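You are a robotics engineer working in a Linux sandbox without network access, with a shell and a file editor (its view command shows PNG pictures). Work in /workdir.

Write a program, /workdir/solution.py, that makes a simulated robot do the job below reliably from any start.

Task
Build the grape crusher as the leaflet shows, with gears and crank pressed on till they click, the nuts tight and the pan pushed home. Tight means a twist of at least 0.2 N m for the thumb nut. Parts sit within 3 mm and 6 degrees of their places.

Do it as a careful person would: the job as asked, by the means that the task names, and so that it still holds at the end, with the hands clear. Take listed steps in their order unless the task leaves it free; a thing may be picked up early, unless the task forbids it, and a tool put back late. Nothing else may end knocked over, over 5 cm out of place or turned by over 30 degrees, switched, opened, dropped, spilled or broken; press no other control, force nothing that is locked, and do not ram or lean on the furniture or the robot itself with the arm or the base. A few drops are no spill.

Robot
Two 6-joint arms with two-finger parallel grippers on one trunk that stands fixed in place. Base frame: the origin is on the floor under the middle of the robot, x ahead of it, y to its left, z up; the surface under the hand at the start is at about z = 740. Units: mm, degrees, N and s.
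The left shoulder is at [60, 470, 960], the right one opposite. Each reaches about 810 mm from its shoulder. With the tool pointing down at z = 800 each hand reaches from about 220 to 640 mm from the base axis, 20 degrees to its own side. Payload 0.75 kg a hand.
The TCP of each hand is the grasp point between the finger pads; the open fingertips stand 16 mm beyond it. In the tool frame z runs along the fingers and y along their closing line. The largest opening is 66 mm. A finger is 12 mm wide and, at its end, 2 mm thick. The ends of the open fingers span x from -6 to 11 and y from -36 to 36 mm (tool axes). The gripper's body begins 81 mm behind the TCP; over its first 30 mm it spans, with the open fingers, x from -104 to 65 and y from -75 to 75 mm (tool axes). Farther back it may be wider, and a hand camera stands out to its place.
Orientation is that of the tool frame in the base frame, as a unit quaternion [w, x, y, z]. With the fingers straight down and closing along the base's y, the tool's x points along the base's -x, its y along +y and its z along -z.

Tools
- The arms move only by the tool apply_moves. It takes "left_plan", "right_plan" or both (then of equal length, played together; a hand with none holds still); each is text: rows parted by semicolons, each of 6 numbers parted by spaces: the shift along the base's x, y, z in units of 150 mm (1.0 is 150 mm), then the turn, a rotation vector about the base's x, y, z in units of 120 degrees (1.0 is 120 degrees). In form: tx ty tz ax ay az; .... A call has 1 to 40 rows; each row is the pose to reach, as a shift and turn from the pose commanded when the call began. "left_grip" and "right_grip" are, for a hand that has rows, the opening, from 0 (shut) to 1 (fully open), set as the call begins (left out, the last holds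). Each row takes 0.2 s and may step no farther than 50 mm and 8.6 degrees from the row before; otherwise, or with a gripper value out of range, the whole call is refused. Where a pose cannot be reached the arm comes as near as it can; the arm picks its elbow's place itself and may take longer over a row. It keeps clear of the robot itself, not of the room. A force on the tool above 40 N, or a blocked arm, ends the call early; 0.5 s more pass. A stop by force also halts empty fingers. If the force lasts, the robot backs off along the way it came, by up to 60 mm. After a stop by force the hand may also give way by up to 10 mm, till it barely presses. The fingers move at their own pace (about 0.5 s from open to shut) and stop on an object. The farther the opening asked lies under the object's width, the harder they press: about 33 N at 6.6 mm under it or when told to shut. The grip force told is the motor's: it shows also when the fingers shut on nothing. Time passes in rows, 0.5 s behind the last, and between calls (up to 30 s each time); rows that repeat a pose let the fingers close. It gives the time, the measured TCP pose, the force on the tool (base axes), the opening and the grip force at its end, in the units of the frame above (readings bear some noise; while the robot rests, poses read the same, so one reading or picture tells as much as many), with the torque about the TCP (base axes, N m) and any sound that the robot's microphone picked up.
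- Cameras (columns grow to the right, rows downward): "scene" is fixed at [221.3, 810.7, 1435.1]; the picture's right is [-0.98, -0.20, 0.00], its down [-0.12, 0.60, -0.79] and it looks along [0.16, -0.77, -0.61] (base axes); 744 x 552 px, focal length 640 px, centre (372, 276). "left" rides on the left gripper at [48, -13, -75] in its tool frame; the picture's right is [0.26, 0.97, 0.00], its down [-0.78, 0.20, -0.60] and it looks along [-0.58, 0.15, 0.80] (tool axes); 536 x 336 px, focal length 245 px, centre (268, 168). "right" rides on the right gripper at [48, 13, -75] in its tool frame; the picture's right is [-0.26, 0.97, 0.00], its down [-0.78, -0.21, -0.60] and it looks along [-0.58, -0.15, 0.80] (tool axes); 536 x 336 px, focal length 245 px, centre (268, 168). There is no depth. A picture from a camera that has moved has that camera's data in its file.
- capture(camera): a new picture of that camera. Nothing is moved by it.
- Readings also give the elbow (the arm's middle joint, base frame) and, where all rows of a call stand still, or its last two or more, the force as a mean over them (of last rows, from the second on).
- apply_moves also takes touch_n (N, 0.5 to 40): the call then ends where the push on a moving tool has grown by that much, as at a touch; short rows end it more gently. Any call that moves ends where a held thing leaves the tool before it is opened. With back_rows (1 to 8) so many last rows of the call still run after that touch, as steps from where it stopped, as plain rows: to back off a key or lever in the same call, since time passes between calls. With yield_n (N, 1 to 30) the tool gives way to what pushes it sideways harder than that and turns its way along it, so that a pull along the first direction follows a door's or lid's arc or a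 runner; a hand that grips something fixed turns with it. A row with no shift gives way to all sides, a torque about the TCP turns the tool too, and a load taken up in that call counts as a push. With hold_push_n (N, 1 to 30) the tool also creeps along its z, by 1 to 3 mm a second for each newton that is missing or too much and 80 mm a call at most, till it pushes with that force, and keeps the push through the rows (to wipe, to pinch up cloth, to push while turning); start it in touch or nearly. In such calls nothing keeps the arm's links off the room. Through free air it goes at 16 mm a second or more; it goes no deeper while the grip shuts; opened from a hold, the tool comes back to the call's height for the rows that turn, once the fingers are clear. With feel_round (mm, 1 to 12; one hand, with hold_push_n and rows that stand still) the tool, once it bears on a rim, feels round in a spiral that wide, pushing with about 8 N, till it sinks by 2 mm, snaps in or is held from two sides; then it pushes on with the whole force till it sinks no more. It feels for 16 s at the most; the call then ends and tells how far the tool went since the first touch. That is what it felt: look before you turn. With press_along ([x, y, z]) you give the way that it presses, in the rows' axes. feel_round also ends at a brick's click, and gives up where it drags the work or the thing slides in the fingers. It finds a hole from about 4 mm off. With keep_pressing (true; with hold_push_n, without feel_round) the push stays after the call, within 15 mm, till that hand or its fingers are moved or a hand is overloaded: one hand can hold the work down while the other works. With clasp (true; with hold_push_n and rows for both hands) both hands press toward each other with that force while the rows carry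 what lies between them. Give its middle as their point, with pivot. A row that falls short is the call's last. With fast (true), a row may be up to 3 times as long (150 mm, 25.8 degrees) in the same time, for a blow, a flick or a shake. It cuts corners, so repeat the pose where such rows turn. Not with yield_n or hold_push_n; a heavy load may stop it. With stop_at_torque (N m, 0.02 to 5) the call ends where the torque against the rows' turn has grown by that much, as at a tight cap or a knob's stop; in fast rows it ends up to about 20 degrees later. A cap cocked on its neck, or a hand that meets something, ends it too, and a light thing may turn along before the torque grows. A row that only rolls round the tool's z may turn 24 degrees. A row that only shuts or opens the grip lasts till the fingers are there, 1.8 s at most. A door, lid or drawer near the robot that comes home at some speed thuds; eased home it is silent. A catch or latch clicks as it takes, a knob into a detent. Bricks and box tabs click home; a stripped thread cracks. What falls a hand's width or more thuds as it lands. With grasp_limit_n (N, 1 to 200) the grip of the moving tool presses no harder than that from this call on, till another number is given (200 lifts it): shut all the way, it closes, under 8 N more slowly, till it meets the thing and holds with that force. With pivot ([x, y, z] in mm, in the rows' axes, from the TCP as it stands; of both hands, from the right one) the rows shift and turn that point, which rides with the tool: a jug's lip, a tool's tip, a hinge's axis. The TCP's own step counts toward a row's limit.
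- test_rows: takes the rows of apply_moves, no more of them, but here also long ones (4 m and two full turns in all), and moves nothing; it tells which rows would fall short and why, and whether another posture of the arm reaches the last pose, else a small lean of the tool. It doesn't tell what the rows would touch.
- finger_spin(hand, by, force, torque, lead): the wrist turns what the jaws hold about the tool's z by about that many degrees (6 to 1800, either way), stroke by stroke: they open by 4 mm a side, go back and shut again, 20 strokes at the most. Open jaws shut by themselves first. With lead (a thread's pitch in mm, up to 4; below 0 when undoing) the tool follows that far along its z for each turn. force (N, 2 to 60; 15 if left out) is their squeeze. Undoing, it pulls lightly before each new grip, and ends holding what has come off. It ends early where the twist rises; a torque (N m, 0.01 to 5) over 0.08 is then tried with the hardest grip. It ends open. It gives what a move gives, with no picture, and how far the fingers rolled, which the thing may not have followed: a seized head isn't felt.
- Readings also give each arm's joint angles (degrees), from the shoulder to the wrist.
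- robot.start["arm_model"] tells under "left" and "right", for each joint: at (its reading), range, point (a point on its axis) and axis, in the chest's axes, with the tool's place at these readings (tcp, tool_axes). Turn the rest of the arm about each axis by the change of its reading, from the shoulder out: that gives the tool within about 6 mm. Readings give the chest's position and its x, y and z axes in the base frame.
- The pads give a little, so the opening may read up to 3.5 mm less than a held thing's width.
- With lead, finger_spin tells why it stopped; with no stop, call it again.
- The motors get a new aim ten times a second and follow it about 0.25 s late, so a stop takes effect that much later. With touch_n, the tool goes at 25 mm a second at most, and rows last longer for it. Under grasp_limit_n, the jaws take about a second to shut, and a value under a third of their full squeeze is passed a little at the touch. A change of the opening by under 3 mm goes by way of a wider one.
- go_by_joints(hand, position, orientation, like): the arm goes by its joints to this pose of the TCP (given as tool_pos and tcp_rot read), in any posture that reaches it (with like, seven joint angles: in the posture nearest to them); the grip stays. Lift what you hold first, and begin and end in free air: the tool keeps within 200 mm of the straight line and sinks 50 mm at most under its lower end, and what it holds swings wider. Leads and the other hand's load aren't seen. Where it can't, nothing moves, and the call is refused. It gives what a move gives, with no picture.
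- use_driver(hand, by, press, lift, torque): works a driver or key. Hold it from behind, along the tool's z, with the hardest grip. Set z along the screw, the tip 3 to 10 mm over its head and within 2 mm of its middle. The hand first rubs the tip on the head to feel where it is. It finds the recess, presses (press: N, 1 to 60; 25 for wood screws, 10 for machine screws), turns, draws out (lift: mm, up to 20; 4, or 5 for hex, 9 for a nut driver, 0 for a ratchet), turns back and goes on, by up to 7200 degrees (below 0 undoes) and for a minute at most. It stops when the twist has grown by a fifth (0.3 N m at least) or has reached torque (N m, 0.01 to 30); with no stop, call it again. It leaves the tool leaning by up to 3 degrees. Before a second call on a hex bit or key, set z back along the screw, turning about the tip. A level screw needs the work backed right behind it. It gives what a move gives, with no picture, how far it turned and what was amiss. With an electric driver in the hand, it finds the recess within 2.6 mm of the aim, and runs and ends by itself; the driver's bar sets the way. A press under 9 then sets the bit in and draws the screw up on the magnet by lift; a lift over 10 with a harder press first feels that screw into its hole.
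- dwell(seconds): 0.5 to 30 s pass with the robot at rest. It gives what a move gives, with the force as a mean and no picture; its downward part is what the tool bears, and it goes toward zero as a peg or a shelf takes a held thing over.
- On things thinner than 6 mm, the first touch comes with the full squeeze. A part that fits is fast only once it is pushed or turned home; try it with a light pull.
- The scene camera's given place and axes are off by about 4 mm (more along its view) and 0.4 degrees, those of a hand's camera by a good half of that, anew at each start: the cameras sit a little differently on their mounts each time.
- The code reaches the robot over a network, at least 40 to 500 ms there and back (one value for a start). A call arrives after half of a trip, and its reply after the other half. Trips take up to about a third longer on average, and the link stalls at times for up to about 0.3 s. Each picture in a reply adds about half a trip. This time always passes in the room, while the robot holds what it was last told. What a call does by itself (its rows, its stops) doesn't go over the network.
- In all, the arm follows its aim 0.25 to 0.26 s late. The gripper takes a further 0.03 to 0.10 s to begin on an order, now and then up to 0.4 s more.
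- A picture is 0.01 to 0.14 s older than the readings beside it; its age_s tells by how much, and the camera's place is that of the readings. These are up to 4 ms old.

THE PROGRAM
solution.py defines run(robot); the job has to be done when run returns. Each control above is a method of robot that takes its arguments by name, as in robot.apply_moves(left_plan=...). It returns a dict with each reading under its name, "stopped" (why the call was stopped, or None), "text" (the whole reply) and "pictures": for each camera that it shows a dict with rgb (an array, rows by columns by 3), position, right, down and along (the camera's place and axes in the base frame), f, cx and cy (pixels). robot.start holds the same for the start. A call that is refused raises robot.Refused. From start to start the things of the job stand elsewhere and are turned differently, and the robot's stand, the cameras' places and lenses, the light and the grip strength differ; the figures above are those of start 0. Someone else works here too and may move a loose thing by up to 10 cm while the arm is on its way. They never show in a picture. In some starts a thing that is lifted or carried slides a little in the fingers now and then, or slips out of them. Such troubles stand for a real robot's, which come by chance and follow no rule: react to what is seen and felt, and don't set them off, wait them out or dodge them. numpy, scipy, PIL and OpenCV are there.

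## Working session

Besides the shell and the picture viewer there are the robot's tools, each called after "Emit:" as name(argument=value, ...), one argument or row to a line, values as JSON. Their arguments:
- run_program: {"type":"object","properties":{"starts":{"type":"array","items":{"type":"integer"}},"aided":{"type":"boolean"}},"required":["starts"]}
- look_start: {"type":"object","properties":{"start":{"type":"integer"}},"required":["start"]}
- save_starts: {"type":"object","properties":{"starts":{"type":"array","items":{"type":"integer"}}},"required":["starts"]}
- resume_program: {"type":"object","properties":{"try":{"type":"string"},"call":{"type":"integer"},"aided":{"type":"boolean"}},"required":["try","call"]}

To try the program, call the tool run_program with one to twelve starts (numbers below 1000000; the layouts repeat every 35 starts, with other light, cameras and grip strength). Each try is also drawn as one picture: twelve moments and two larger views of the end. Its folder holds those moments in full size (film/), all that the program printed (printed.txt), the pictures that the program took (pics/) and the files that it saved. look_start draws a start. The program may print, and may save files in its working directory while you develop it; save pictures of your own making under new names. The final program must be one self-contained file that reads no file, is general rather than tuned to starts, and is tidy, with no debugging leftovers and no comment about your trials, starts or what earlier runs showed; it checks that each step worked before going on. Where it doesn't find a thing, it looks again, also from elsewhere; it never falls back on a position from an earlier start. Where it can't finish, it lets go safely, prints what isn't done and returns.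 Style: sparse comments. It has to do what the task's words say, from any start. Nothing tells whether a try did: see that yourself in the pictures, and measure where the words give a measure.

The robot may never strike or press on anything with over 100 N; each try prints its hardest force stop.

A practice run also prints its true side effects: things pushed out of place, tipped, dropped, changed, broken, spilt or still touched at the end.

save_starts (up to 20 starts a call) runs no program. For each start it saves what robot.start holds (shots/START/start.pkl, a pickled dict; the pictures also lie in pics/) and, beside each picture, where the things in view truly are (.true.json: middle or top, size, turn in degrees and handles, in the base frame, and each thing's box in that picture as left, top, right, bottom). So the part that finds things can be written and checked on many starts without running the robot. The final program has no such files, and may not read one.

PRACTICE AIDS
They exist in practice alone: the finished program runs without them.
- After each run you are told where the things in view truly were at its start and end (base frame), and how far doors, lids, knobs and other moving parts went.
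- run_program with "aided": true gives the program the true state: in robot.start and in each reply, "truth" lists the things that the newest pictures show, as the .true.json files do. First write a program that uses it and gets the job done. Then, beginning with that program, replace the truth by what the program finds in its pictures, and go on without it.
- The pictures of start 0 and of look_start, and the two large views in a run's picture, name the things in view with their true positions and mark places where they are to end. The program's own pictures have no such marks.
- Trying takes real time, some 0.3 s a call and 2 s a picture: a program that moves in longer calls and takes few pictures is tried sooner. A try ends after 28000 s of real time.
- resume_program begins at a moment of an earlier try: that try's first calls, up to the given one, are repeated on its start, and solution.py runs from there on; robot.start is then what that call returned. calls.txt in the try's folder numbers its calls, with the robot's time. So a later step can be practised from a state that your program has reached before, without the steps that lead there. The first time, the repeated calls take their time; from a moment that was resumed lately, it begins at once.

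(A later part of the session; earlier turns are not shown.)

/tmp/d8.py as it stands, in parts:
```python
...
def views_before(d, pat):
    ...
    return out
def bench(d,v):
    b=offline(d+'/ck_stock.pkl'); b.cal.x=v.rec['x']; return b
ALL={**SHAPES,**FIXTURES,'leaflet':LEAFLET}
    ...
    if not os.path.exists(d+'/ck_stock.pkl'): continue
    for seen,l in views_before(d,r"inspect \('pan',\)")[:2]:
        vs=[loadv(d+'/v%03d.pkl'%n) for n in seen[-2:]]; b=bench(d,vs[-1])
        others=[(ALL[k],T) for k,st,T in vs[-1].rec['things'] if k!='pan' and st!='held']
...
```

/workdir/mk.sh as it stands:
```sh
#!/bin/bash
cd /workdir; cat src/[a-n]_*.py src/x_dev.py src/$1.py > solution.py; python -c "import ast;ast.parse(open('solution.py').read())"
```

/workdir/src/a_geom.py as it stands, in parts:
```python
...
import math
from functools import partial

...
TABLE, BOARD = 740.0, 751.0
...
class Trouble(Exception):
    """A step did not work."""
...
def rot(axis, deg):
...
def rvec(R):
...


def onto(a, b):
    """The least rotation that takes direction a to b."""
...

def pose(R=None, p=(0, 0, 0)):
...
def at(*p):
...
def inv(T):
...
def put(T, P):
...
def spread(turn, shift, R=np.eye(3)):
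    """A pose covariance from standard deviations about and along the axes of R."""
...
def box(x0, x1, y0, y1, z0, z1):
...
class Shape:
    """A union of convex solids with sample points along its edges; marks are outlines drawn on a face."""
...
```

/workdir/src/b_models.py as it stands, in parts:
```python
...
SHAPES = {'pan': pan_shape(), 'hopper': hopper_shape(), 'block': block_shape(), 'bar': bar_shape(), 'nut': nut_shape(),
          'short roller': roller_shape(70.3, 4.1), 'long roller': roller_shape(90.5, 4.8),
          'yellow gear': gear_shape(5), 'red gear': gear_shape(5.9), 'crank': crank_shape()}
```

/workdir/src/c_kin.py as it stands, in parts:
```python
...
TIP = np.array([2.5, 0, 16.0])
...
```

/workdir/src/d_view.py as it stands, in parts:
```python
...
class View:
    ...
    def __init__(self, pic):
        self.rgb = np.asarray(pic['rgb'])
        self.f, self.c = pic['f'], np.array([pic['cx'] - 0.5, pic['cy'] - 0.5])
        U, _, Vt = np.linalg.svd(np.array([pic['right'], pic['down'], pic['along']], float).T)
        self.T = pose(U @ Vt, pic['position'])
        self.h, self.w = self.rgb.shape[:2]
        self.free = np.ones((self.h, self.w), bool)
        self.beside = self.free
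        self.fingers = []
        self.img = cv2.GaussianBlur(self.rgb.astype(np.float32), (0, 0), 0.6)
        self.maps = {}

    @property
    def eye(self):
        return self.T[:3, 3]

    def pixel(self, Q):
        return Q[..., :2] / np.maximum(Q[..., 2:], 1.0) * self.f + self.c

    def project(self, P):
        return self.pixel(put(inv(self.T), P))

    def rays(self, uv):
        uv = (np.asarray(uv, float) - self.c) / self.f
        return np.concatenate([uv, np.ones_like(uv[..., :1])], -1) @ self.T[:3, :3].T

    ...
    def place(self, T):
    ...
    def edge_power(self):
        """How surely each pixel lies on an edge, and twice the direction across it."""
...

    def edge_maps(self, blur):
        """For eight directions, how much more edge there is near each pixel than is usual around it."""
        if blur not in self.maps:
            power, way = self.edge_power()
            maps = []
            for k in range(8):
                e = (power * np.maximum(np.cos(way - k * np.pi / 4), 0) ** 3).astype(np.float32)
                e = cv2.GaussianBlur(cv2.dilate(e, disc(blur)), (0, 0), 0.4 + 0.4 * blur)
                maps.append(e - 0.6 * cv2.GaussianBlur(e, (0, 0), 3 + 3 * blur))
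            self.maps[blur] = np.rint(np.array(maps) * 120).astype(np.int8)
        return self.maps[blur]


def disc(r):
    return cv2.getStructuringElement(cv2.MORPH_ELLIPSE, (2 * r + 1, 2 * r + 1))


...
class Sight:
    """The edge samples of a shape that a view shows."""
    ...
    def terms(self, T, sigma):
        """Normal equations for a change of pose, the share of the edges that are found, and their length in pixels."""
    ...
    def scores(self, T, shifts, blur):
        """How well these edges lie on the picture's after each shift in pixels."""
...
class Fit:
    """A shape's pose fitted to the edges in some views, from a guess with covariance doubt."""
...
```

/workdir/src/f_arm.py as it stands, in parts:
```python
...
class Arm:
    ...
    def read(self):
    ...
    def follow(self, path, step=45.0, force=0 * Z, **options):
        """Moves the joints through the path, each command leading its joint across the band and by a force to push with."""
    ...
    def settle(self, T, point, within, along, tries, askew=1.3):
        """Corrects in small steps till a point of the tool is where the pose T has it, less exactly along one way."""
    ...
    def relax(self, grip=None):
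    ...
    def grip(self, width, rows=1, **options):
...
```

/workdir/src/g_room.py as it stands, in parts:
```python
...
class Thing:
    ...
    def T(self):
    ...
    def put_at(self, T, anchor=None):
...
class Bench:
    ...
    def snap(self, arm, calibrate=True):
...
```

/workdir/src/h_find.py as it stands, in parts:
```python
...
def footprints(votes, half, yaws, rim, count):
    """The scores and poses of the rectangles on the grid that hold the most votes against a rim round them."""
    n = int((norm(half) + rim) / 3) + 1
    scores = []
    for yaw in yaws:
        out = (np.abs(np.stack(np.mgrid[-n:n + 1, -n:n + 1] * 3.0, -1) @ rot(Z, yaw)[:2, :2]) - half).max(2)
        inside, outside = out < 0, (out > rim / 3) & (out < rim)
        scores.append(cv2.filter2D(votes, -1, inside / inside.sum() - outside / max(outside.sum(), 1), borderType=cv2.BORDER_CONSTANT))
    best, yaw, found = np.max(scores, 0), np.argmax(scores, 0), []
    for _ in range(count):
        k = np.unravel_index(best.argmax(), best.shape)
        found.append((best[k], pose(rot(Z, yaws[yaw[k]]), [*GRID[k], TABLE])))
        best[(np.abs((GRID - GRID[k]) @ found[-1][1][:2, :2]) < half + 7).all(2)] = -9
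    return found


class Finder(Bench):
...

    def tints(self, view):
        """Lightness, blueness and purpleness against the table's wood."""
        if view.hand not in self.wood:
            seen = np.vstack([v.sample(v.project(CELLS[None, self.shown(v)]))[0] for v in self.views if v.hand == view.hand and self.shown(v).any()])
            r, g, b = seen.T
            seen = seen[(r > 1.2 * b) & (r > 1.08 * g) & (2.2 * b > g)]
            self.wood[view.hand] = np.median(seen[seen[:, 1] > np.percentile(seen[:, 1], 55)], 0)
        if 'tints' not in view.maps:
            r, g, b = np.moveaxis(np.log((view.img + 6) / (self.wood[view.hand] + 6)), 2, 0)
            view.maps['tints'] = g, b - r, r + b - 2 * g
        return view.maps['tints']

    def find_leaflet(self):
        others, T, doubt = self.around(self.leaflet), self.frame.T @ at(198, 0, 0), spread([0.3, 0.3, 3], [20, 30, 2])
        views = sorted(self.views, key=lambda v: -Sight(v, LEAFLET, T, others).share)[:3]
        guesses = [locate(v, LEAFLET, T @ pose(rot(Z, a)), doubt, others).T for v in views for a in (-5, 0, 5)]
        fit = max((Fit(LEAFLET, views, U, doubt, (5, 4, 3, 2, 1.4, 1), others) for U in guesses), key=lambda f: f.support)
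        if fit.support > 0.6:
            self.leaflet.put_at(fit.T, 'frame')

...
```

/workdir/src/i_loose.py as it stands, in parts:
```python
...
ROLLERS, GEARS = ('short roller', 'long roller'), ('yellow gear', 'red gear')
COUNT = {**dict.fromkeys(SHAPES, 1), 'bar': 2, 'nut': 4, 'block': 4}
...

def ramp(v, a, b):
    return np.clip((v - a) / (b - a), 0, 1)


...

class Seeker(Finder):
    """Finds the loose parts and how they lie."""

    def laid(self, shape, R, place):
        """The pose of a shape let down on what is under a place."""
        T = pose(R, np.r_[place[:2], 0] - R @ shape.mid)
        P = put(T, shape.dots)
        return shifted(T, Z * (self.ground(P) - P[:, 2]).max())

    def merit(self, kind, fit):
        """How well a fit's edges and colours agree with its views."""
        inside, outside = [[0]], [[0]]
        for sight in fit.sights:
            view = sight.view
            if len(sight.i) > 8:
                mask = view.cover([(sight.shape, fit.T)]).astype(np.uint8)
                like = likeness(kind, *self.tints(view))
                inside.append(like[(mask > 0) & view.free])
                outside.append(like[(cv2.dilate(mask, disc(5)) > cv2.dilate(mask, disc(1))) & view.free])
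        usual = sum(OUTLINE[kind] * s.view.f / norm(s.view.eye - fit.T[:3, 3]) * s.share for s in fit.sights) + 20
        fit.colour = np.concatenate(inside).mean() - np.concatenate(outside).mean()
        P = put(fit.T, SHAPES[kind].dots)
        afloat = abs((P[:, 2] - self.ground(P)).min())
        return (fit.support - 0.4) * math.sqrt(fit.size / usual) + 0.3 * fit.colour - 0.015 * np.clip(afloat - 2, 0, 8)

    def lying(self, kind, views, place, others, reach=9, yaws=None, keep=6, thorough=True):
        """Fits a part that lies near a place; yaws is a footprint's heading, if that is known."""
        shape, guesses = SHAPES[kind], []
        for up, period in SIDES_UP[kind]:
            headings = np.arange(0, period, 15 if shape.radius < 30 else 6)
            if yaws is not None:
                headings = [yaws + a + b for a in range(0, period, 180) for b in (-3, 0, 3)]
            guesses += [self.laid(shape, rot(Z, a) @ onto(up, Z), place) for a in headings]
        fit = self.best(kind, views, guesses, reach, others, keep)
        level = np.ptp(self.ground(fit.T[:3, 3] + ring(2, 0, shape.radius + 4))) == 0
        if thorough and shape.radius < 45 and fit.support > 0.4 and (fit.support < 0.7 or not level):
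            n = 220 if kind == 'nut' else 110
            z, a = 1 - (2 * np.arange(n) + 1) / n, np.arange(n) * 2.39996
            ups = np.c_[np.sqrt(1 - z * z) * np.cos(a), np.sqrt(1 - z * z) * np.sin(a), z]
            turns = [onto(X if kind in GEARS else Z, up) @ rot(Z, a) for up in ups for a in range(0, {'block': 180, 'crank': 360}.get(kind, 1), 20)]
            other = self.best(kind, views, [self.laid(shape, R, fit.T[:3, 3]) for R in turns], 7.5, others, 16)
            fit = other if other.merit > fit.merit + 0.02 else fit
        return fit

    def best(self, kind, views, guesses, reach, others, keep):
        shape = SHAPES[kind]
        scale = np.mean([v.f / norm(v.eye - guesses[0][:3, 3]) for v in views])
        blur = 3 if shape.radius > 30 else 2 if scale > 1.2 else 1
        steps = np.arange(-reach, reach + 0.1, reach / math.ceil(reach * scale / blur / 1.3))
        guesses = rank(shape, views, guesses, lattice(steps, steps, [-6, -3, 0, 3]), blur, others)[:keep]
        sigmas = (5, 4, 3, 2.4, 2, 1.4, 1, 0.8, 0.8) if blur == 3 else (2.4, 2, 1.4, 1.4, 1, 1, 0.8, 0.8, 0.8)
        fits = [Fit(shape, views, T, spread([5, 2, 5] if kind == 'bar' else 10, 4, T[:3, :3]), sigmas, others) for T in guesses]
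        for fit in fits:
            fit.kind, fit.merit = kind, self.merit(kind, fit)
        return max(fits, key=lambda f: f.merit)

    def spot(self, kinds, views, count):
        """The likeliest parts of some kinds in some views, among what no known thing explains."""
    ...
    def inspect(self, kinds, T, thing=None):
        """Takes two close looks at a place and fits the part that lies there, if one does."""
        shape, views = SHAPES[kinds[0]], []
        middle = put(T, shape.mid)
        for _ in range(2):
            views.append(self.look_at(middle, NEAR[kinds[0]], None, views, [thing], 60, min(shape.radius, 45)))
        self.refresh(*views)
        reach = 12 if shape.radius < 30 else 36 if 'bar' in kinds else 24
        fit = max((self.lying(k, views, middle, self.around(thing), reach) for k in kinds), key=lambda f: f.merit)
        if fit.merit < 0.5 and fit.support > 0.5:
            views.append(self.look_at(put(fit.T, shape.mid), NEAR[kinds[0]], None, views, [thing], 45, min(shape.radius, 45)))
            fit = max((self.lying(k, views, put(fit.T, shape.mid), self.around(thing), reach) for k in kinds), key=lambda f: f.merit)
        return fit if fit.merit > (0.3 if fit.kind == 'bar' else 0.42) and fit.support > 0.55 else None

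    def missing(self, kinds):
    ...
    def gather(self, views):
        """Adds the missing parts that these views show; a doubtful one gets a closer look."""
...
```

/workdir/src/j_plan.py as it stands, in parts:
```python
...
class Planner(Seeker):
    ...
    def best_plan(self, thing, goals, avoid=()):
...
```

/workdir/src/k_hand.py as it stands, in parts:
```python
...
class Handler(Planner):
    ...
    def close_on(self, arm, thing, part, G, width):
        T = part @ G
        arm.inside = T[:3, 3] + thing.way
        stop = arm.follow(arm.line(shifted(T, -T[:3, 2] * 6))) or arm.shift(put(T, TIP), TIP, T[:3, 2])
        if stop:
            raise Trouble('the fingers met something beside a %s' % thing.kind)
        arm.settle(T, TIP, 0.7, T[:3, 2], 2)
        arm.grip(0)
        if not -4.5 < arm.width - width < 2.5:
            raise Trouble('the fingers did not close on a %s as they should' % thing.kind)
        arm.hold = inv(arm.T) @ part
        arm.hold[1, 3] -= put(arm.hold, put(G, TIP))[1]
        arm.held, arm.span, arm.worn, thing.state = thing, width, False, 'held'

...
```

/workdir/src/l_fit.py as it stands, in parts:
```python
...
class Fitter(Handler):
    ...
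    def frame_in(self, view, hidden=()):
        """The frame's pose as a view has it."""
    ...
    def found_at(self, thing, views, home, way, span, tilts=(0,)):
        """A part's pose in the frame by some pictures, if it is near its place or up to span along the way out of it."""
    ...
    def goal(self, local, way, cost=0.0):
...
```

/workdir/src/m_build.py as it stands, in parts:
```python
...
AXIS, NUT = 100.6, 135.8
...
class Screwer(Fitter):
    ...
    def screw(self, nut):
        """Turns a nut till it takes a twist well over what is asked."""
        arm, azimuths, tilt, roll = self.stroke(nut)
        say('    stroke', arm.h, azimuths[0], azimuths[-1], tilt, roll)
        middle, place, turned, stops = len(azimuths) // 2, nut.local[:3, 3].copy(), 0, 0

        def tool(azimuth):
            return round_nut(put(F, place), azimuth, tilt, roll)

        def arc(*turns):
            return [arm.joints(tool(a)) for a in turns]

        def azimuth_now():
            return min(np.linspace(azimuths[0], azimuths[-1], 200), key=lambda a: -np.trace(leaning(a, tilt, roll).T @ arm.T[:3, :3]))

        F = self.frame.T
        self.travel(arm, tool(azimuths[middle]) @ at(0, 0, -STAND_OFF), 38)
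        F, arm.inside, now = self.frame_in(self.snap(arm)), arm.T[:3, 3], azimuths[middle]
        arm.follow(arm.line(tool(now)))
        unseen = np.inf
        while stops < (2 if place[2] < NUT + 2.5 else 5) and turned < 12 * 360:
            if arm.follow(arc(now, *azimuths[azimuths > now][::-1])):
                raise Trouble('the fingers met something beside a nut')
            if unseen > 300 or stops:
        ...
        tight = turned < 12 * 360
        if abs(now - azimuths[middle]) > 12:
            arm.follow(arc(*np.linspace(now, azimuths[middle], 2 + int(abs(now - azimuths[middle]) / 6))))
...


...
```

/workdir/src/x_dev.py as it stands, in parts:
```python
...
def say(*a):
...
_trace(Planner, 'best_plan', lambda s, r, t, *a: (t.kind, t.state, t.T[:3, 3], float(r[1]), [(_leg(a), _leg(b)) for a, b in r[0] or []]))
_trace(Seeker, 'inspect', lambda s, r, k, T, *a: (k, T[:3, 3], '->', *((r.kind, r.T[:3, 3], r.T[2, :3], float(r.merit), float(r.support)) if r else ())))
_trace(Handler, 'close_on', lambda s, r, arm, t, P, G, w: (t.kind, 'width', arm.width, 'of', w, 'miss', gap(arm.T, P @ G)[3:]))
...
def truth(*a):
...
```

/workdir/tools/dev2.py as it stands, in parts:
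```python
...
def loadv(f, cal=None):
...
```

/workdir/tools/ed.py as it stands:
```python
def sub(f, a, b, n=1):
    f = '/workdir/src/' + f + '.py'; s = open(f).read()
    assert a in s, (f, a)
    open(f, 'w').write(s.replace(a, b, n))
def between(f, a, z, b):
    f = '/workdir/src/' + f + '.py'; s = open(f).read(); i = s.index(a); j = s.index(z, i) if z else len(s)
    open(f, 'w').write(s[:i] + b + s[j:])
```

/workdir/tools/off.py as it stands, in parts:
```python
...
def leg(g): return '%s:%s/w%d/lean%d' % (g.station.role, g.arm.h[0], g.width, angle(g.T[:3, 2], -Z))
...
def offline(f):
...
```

```bash
cd /workdir && cat > /tmp/e3.py <<'E'
exec(open('/workdir/tools/ed.py').read())
sub('i_loose', "\n\ndef ramp(", """ENDS = {'pan': Shape([box(-73.6, -51, -8, 8, -7, 7)], 2), **{k: Shape(SHAPES[k].solids[2:], 2) for k in ROLLERS}}


def ramp(""")
sub('i_loose', """        return (fit.support - 0.4) * math.sqrt(fit.size / usual) + 0.3 * fit.colour - 0.015 * np.clip(afloat - 2, 0, 8)
""", """        return (fit.support - 0.4) * math.sqrt(fit.size / usual) + 0.3 * fit.colour - 0.015 * np.clip(afloat - 2, 0, 8)

    def headed(self, fit, others):
        \"\"\"The fit or the one turned end for end, whichever has the handle or the shaft's tip in sight; its clue tells how clearly.\"\"\"
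        shape, views = SHAPES[fit.kind], [s.view for s in fit.sights]
        turned = Fit(shape, views, fit.T @ pose(rot(Z, 180)), spread(1, 1), others=others)
        turned.kind, turned.merit = fit.kind, self.merit(fit.kind, turned)
        clues = [[Sight(v, ENDS[fit.kind], T, others + [(shape, T)]) for v in views] for T in (fit.T, turned.T)]
        clue = sum(sign * s.share * (s.terms(T, 1.4)[2] - 0.45) for sign, T, sights in zip((1, -1), (fit.T, turned.T), clues) for s in sights)
        fit = fit if clue > 0 else turned
        fit.clue = abs(clue)
        return fit
""")
between('i_loose', "        if thorough and shape.radius < 45", "    def best(", """        if thorough and (shape.radius < 45 or kind == 'bar') and fit.support > 0.35 and (fit.support < 0.7 or not level):
            other = self.best(kind, views, [self.laid(shape, R, fit.T[:3, 3]) for R in odd_turns(kind, fit.T[:3, :3])], 9, others, 16)
            fit = other if other.merit > fit.merit + 0.02 else fit
        return self.headed(fit, others) if kind in ENDS else fit

""")
sub('i_loose', "\n\nclass Seeker(", """

def odd_turns(kind, R):
    \"\"\"How a part may be turned that leans on something; a bar rolls about its length.\"\"\"
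    if kind == 'bar':
        return [rot(Z, a) @ R @ rot(Y, b) for a in (-2, 0, 2) for b in range(0, 360, 12)]
    n = 220 if kind == 'nut' else 110
    z, a = 1 - (2 * np.arange(n) + 1) / n, np.arange(n) * 2.39996
    ups = np.c_[np.sqrt(1 - z * z) * np.cos(a), np.sqrt(1 - z * z) * np.sin(a), z]
    return [onto(X if kind in GEARS else Z, up) @ rot(Z, a) for up in ups for a in range(0, {'block': 180, 'crank': 360}.get(kind, 1), 20)]


class Seeker(""")
sub('i_loose', "spread([5, 2, 5] if kind == 'bar'", "spread([5, 4, 5] if kind == 'bar'")
sub('i_loose', "fit.kind, fit.merit = kind, self.merit(kind, fit)", "fit.kind, fit.merit, fit.clue = kind, self.merit(kind, fit), 1")
sub('i_loose', "if fit.merit < 0.5 and fit.support > 0.5:", "if (fit.merit < 0.5 or fit.clue < 0.25) and fit.support > 0.5:")
sub('k_hand', """        if stop:
            raise Trouble('the fingers met something beside a %s' % thing.kind)
""", """        if stop or (T[:3, 3] - arm.T[:3, 3]) @ T[:3, 2] > 5.5:
            raise Trouble('the fingers met something beside a %s' % thing.kind)
""")
sub('k_hand', "if not -4.5 < arm.width - width < 2.5:", "if not max(width - 4.5, 0.5) < arm.width < width + 2.5:")
between('m_build', "        unseen = np.inf", "        if abs(now - azimuths[middle]) > 12:", """        unseen, hard = np.inf, False
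        while signs < (2 if place[2] < NUT + 2.5 else 5) and turned < 12 * 360:
            if arm.follow(arc(now, *azimuths[azimuths > now][::-1])):
                raise Trouble('the fingers met something beside a nut')
            if unseen > 400 or hard:
                view, unseen = self.snap(arm, False), 0
                F, found = self.frame_in(view, [(nut.shape, nut.T)]), self.found_at(nut, [view], at(*place[:2], NUT - 2), Z, 12)
                place[2] = place[2] if found is None else np.clip(found[2, 3], NUT - 0.5, 146)
                nut.local = at(*place)
            arm.settle(tool(azimuths[0]), TIP, 1.2 if hard else 2.3, Z, 2, 9)
            arm.grip(0)
            if not 21 < arm.width < 28:
                raise Trouble('the fingers did not close on a nut as they should')
            stop = arm.follow(arc(*azimuths[1:7 if hard else None]), force=-Z * (7 if place[2] > NUT + 4 else 2), free=False, stop_at_torque=0.25)
            now = azimuth_now()
            say('    turn', int(turned), float(place[2]), 'w', arm.width, 'by', float(azimuths[0] - now), 'tip', put(inv(F) @ arm.T, TIP) - place, arm.force, arm.torque, (stop or '')[30:55], truth(self, 'nut', place))
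            hard = bool(stop) or arm.torque[2] > 0.28 or arm.width < 21.5
            signs = signs + 1 if hard else max(signs - 0.5, 0)
            turned, unseen = turned + max(azimuths[0] - now, 20), unseen + max(azimuths[0] - now, 20)
            arm.relax(38)
        tight = turned < 12 * 360
""")
sub('m_build', "middle, place, turned, stops =", "middle, place, turned, signs =")
sub('m_build', '"""Turns a nut till it takes a twist well over what is asked."""', '"""Turns a nut till it takes a twist well over what is asked, or the fingers slide on it; a short stroke checks that."""')
sub('x_dev', "float(r.merit), float(r.support))", "float(r.merit), float(r.support), 'clue', float(r.clue))")
E
python /tmp/e3.py; cat > /tmp/d11.py <<'E'
__name__='x'; exec(open('/tmp/d8.py').read())
for d in sorted(glob.glob('/workdir/runs/03[46]_start*')):
    if not os.path.exists(d+'/ck_stock.pkl'): continue
    for seen,l in views_before(d,r"inspect \('pan',\)")[:1]:
        vs=[loadv(d+'/v%03d.pkl'%n) for n in seen[-2:]]; b=bench(d,vs[-1])
        others=[(ALL[k],T) for k,st,T in vs[-1].rec['things'] if k!='pan' and st!='held']
        P=[T for k,st,T in vs[-1].rec['things'] if k=='pan']
        fit=b.lying('pan',vs,put(P[0],SHAPES['pan'].mid),others,24)
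        tr=[t for t in vs[-1].rec['truth'] or [] if 'pan' in t['name']]
        print(d[-7:], round((rvec(fit.T[:3,:3])[2]-tr[0]['yaw']-90+180)%360-180), round(fit.clue,2),end='; ')
print()
d='/workdir/runs/036_start28'
for seen,l in views_before(d,r"inspect \('bar',\) \[ 47"):
    vs=[loadv(d+'/v%03d.pkl'%n) for n in seen[-2:]]; b=bench(d,vs[-1])
    others=[(ALL[k],T) for k,st,T in vs[-1].rec['things'] if st!='held']
    t0=time.time(); fit=b.lying('bar',vs,np.array([477,-375,748.]),others,36)
    print(seen[-2:],fit.T[:3,3],fit.T[2,:3],fit.merit,fit.support,time.time()-t0)
bar=[t for t in b.things if t.kind=='bar' and t.T[0,3]<500][0]; bar.put_at(fit.T)
goals = [b.goal(pose(rot(Y, -r), [50, 0, 121]), 28 * Z, r / 2) for r in (0, 4, 8)]
legs,p=b.best_plan(bar,goals); print(p,[(leg(a),leg(c)) for a,c in legs or []])
E
python /tmp/d11.py
```

```text
_start0 0 0.59; _start1 1 0.43; start13 -1 0.75; start14 0 1.0; start17 -1 0.51; _start2 0 0.53; start32 0 0.51; _start5 0 0.54; _start7 0 0.86; _start9 0 0.76; _start2 0 0.67; 
[21, 22] [ 477.2  -378.91  749.5 ] [-0.65 -0.    0.76] 0.580977670492702 0.7422454350222026 1.6477947235107422
[44, 45] [ 477.89 -378.16  748.91] [-0.64 -0.    0.77] 0.5992746436774785 0.7649316010772829 1.44807767868042
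[49, 50] [ 477.8  -378.34  748.71] [-0.63 -0.    0.78] 0.5942126609568303 0.7663978545690017 1.5827114582061768
[66, 67] [ 477.89 -377.88  747.54] [-0.62  0.    0.79] 0.6019368273127198 0.812741871873442 1.5356144905090332
8.267653465270996 [('start:r/w8/lean31', 'air:r/w8/lean30'), ('air:l/w14/lean60', 'goal:l/w14/lean11')]
```

```bash
cd /workdir && cat > /tmp/e4.py <<'E'
exec(open('/workdir/tools/ed.py').read())
sub('a_geom', "from functools import partial", "from functools import lru_cache, partial")
sub('d_view', """        self.img = cv2.GaussianBlur(self.rgb.astype(np.float32), (0, 0), 0.6)
        self.maps = {}
""", """
    @property
    @lru_cache(4)
    def img(self):
        return cv2.GaussianBlur(self.rgb.astype(np.float32), (0, 0), 0.6)
""")
between('d_view', "    def edge_maps(", "\n\ndef disc", """    @lru_cache(12)
    def edge_maps(self, blur):
        \"\"\"For eight directions, how much more edge there is near each pixel than is usual around it.\"\"\"
        (power, way), maps = self.edge_power(), []
        for k in range(8):
            e = (power * np.maximum(np.cos(way - k * np.pi / 4), 0) ** 3).astype(np.float32)
            e = cv2.GaussianBlur(cv2.dilate(e, disc(blur)), (0, 0), 0.4 + 0.4 * blur)
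            maps.append(np.rint(120 * (e - 0.6 * cv2.GaussianBlur(e, (0, 0), 3 + 3 * blur))).astype(np.int8))
        return np.array(maps)
""")
between('h_find', "        if 'tints' not in view.maps:", "    def find_leaflet", """        r, g, b = np.moveaxis(np.log((view.img + 6) / (self.wood[view.hand] + 6)), 2, 0)
        return g, b - r, r + b - 2 * g

""")
sub('h_find', "    def tints(self, view):", "    @lru_cache(4)\n    def tints(self, view):")
sub('h_find', """    scores = []
    for yaw in yaws:
""", """    best, heading, found = np.full(votes.shape, -9.0), np.zeros(votes.shape), []
    for yaw in yaws:
""")
sub('h_find', """        scores.append(cv2.filter2D(votes, -1, inside / inside.sum() - outside / max(outside.sum(), 1), borderType=cv2.BORDER_CONSTANT))
    best, yaw, found = np.max(scores, 0), np.argmax(scores, 0), []
""", """        score = cv2.filter2D(votes, -1, inside / inside.sum() - outside / max(outside.sum(), 1), borderType=cv2.BORDER_CONSTANT)
        best, heading = np.maximum(score, best), np.where(score > best, yaw, heading)
""")
sub('h_find', "rot(Z, yaws[yaw[k]])", "rot(Z, heading[k])")
E
python /tmp/e4.py; cat > /tmp/d12.py <<'E'
__name__='x'; exec(open('/tmp/d8.py').read())
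import resource
d='/workdir/runs/036_start28'
rss=lambda: resource.getrusage(resource.RUSAGE_SELF).ru_maxrss//1024
print(rss())
vs=[loadv(d+'/v%03d.pkl'%n) for n in range(0,19)]; b=bench(d,vs[-1]); b.views=vs; b.wood={}
b.things=[t for t in b.things if t.anchor or t.kind=='leaflet']
b.inspect=lambda *a: None
t0=time.time(); b.gather(vs); print(rss(), time.time()-t0, b.missing(COUNT))
# board parts as if lost
b.things=[t for t in b.things if t.kind not in ROLLERS]
for k in ROLLERS:
    t0=time.time(); print(k,[(np.round(f.T[:3,3]),round(f.merit,2)) for f in b.spot((k,),vs,3)], time.time()-t0)
E
python /tmp/d12.py
```

```text
101
200 19.186893939971924 ['pan', 'hopper', 'block', 'bar', 'bar', 'nut']
short roller [(array([ 410., -207.,  772.]), np.float64(0.24)), (array([526., 310., 765.]), np.float64(0.02)), (array([485., 398., 764.]), np.float64(-0.03))] 1.7949175834655762
long roller [(array([ 410., -207.,  773.]), np.float64(0.22)), (array([526., 321., 768.]), np.float64(0.03)), (array([485., 398., 764.]), np.float64(-0.04))] 1.386143445968628
```

```bash
cd /workdir && cat > /tmp/d12.py <<'E'
__name__='x'; exec(open('/tmp/d8.py').read())
import resource
rss=lambda: resource.getrusage(resource.RUSAGE_SELF).ru_maxrss//1024
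for d in ('/workdir/runs/036_start28','/workdir/runs/034_start7','/workdir/runs/034_start13'):
    seen=views_before(d,r"inspect|checkpoint")[0][0]
    b=offline(d+'/ck_stock.pkl')
    vs=[loadv(d+'/v%03d.pkl'%n,b.cal) for n in seen[2:]]; vs=[v for v in vs if v.T[2,3]>TABLE+200]; b.views=vs; b.wood={}
    b.things=[t for t in b.things if t.anchor or t.kind=='leaflet']
    b.inspect=lambda k,T: print('   inspect',k,T[:3,3])
    t0=time.time(); b.gather(vs); print(len(vs),rss(), time.time()-t0, b.missing(COUNT))
E
python /tmp/d12.py
```

```text
   inspect ('bar',) [ 478.14 -375.4   746.35]
   inspect ('bar',) [ 620.31 -301.03  752.99]
   inspect ('bar',) [ 699.33 -198.66  744.57]
   inspect ('bar',) [ 622.65 -302.09  760.52]
20 203 18.49992847442627 ['bar']
17 222 17.530109643936157 []
17 222 14.56814694404602 []
```

```bash
cd /workdir && ./mk.sh t8; echo "ONE_NUT=True; LIMIT=1800; TRIES=6" >> solution.py; rm -rf runs/0[012]*_start*/pics; df -h . | tail -1
```

```text
/dev/vda        252G  3.3G   78G   5% /
```

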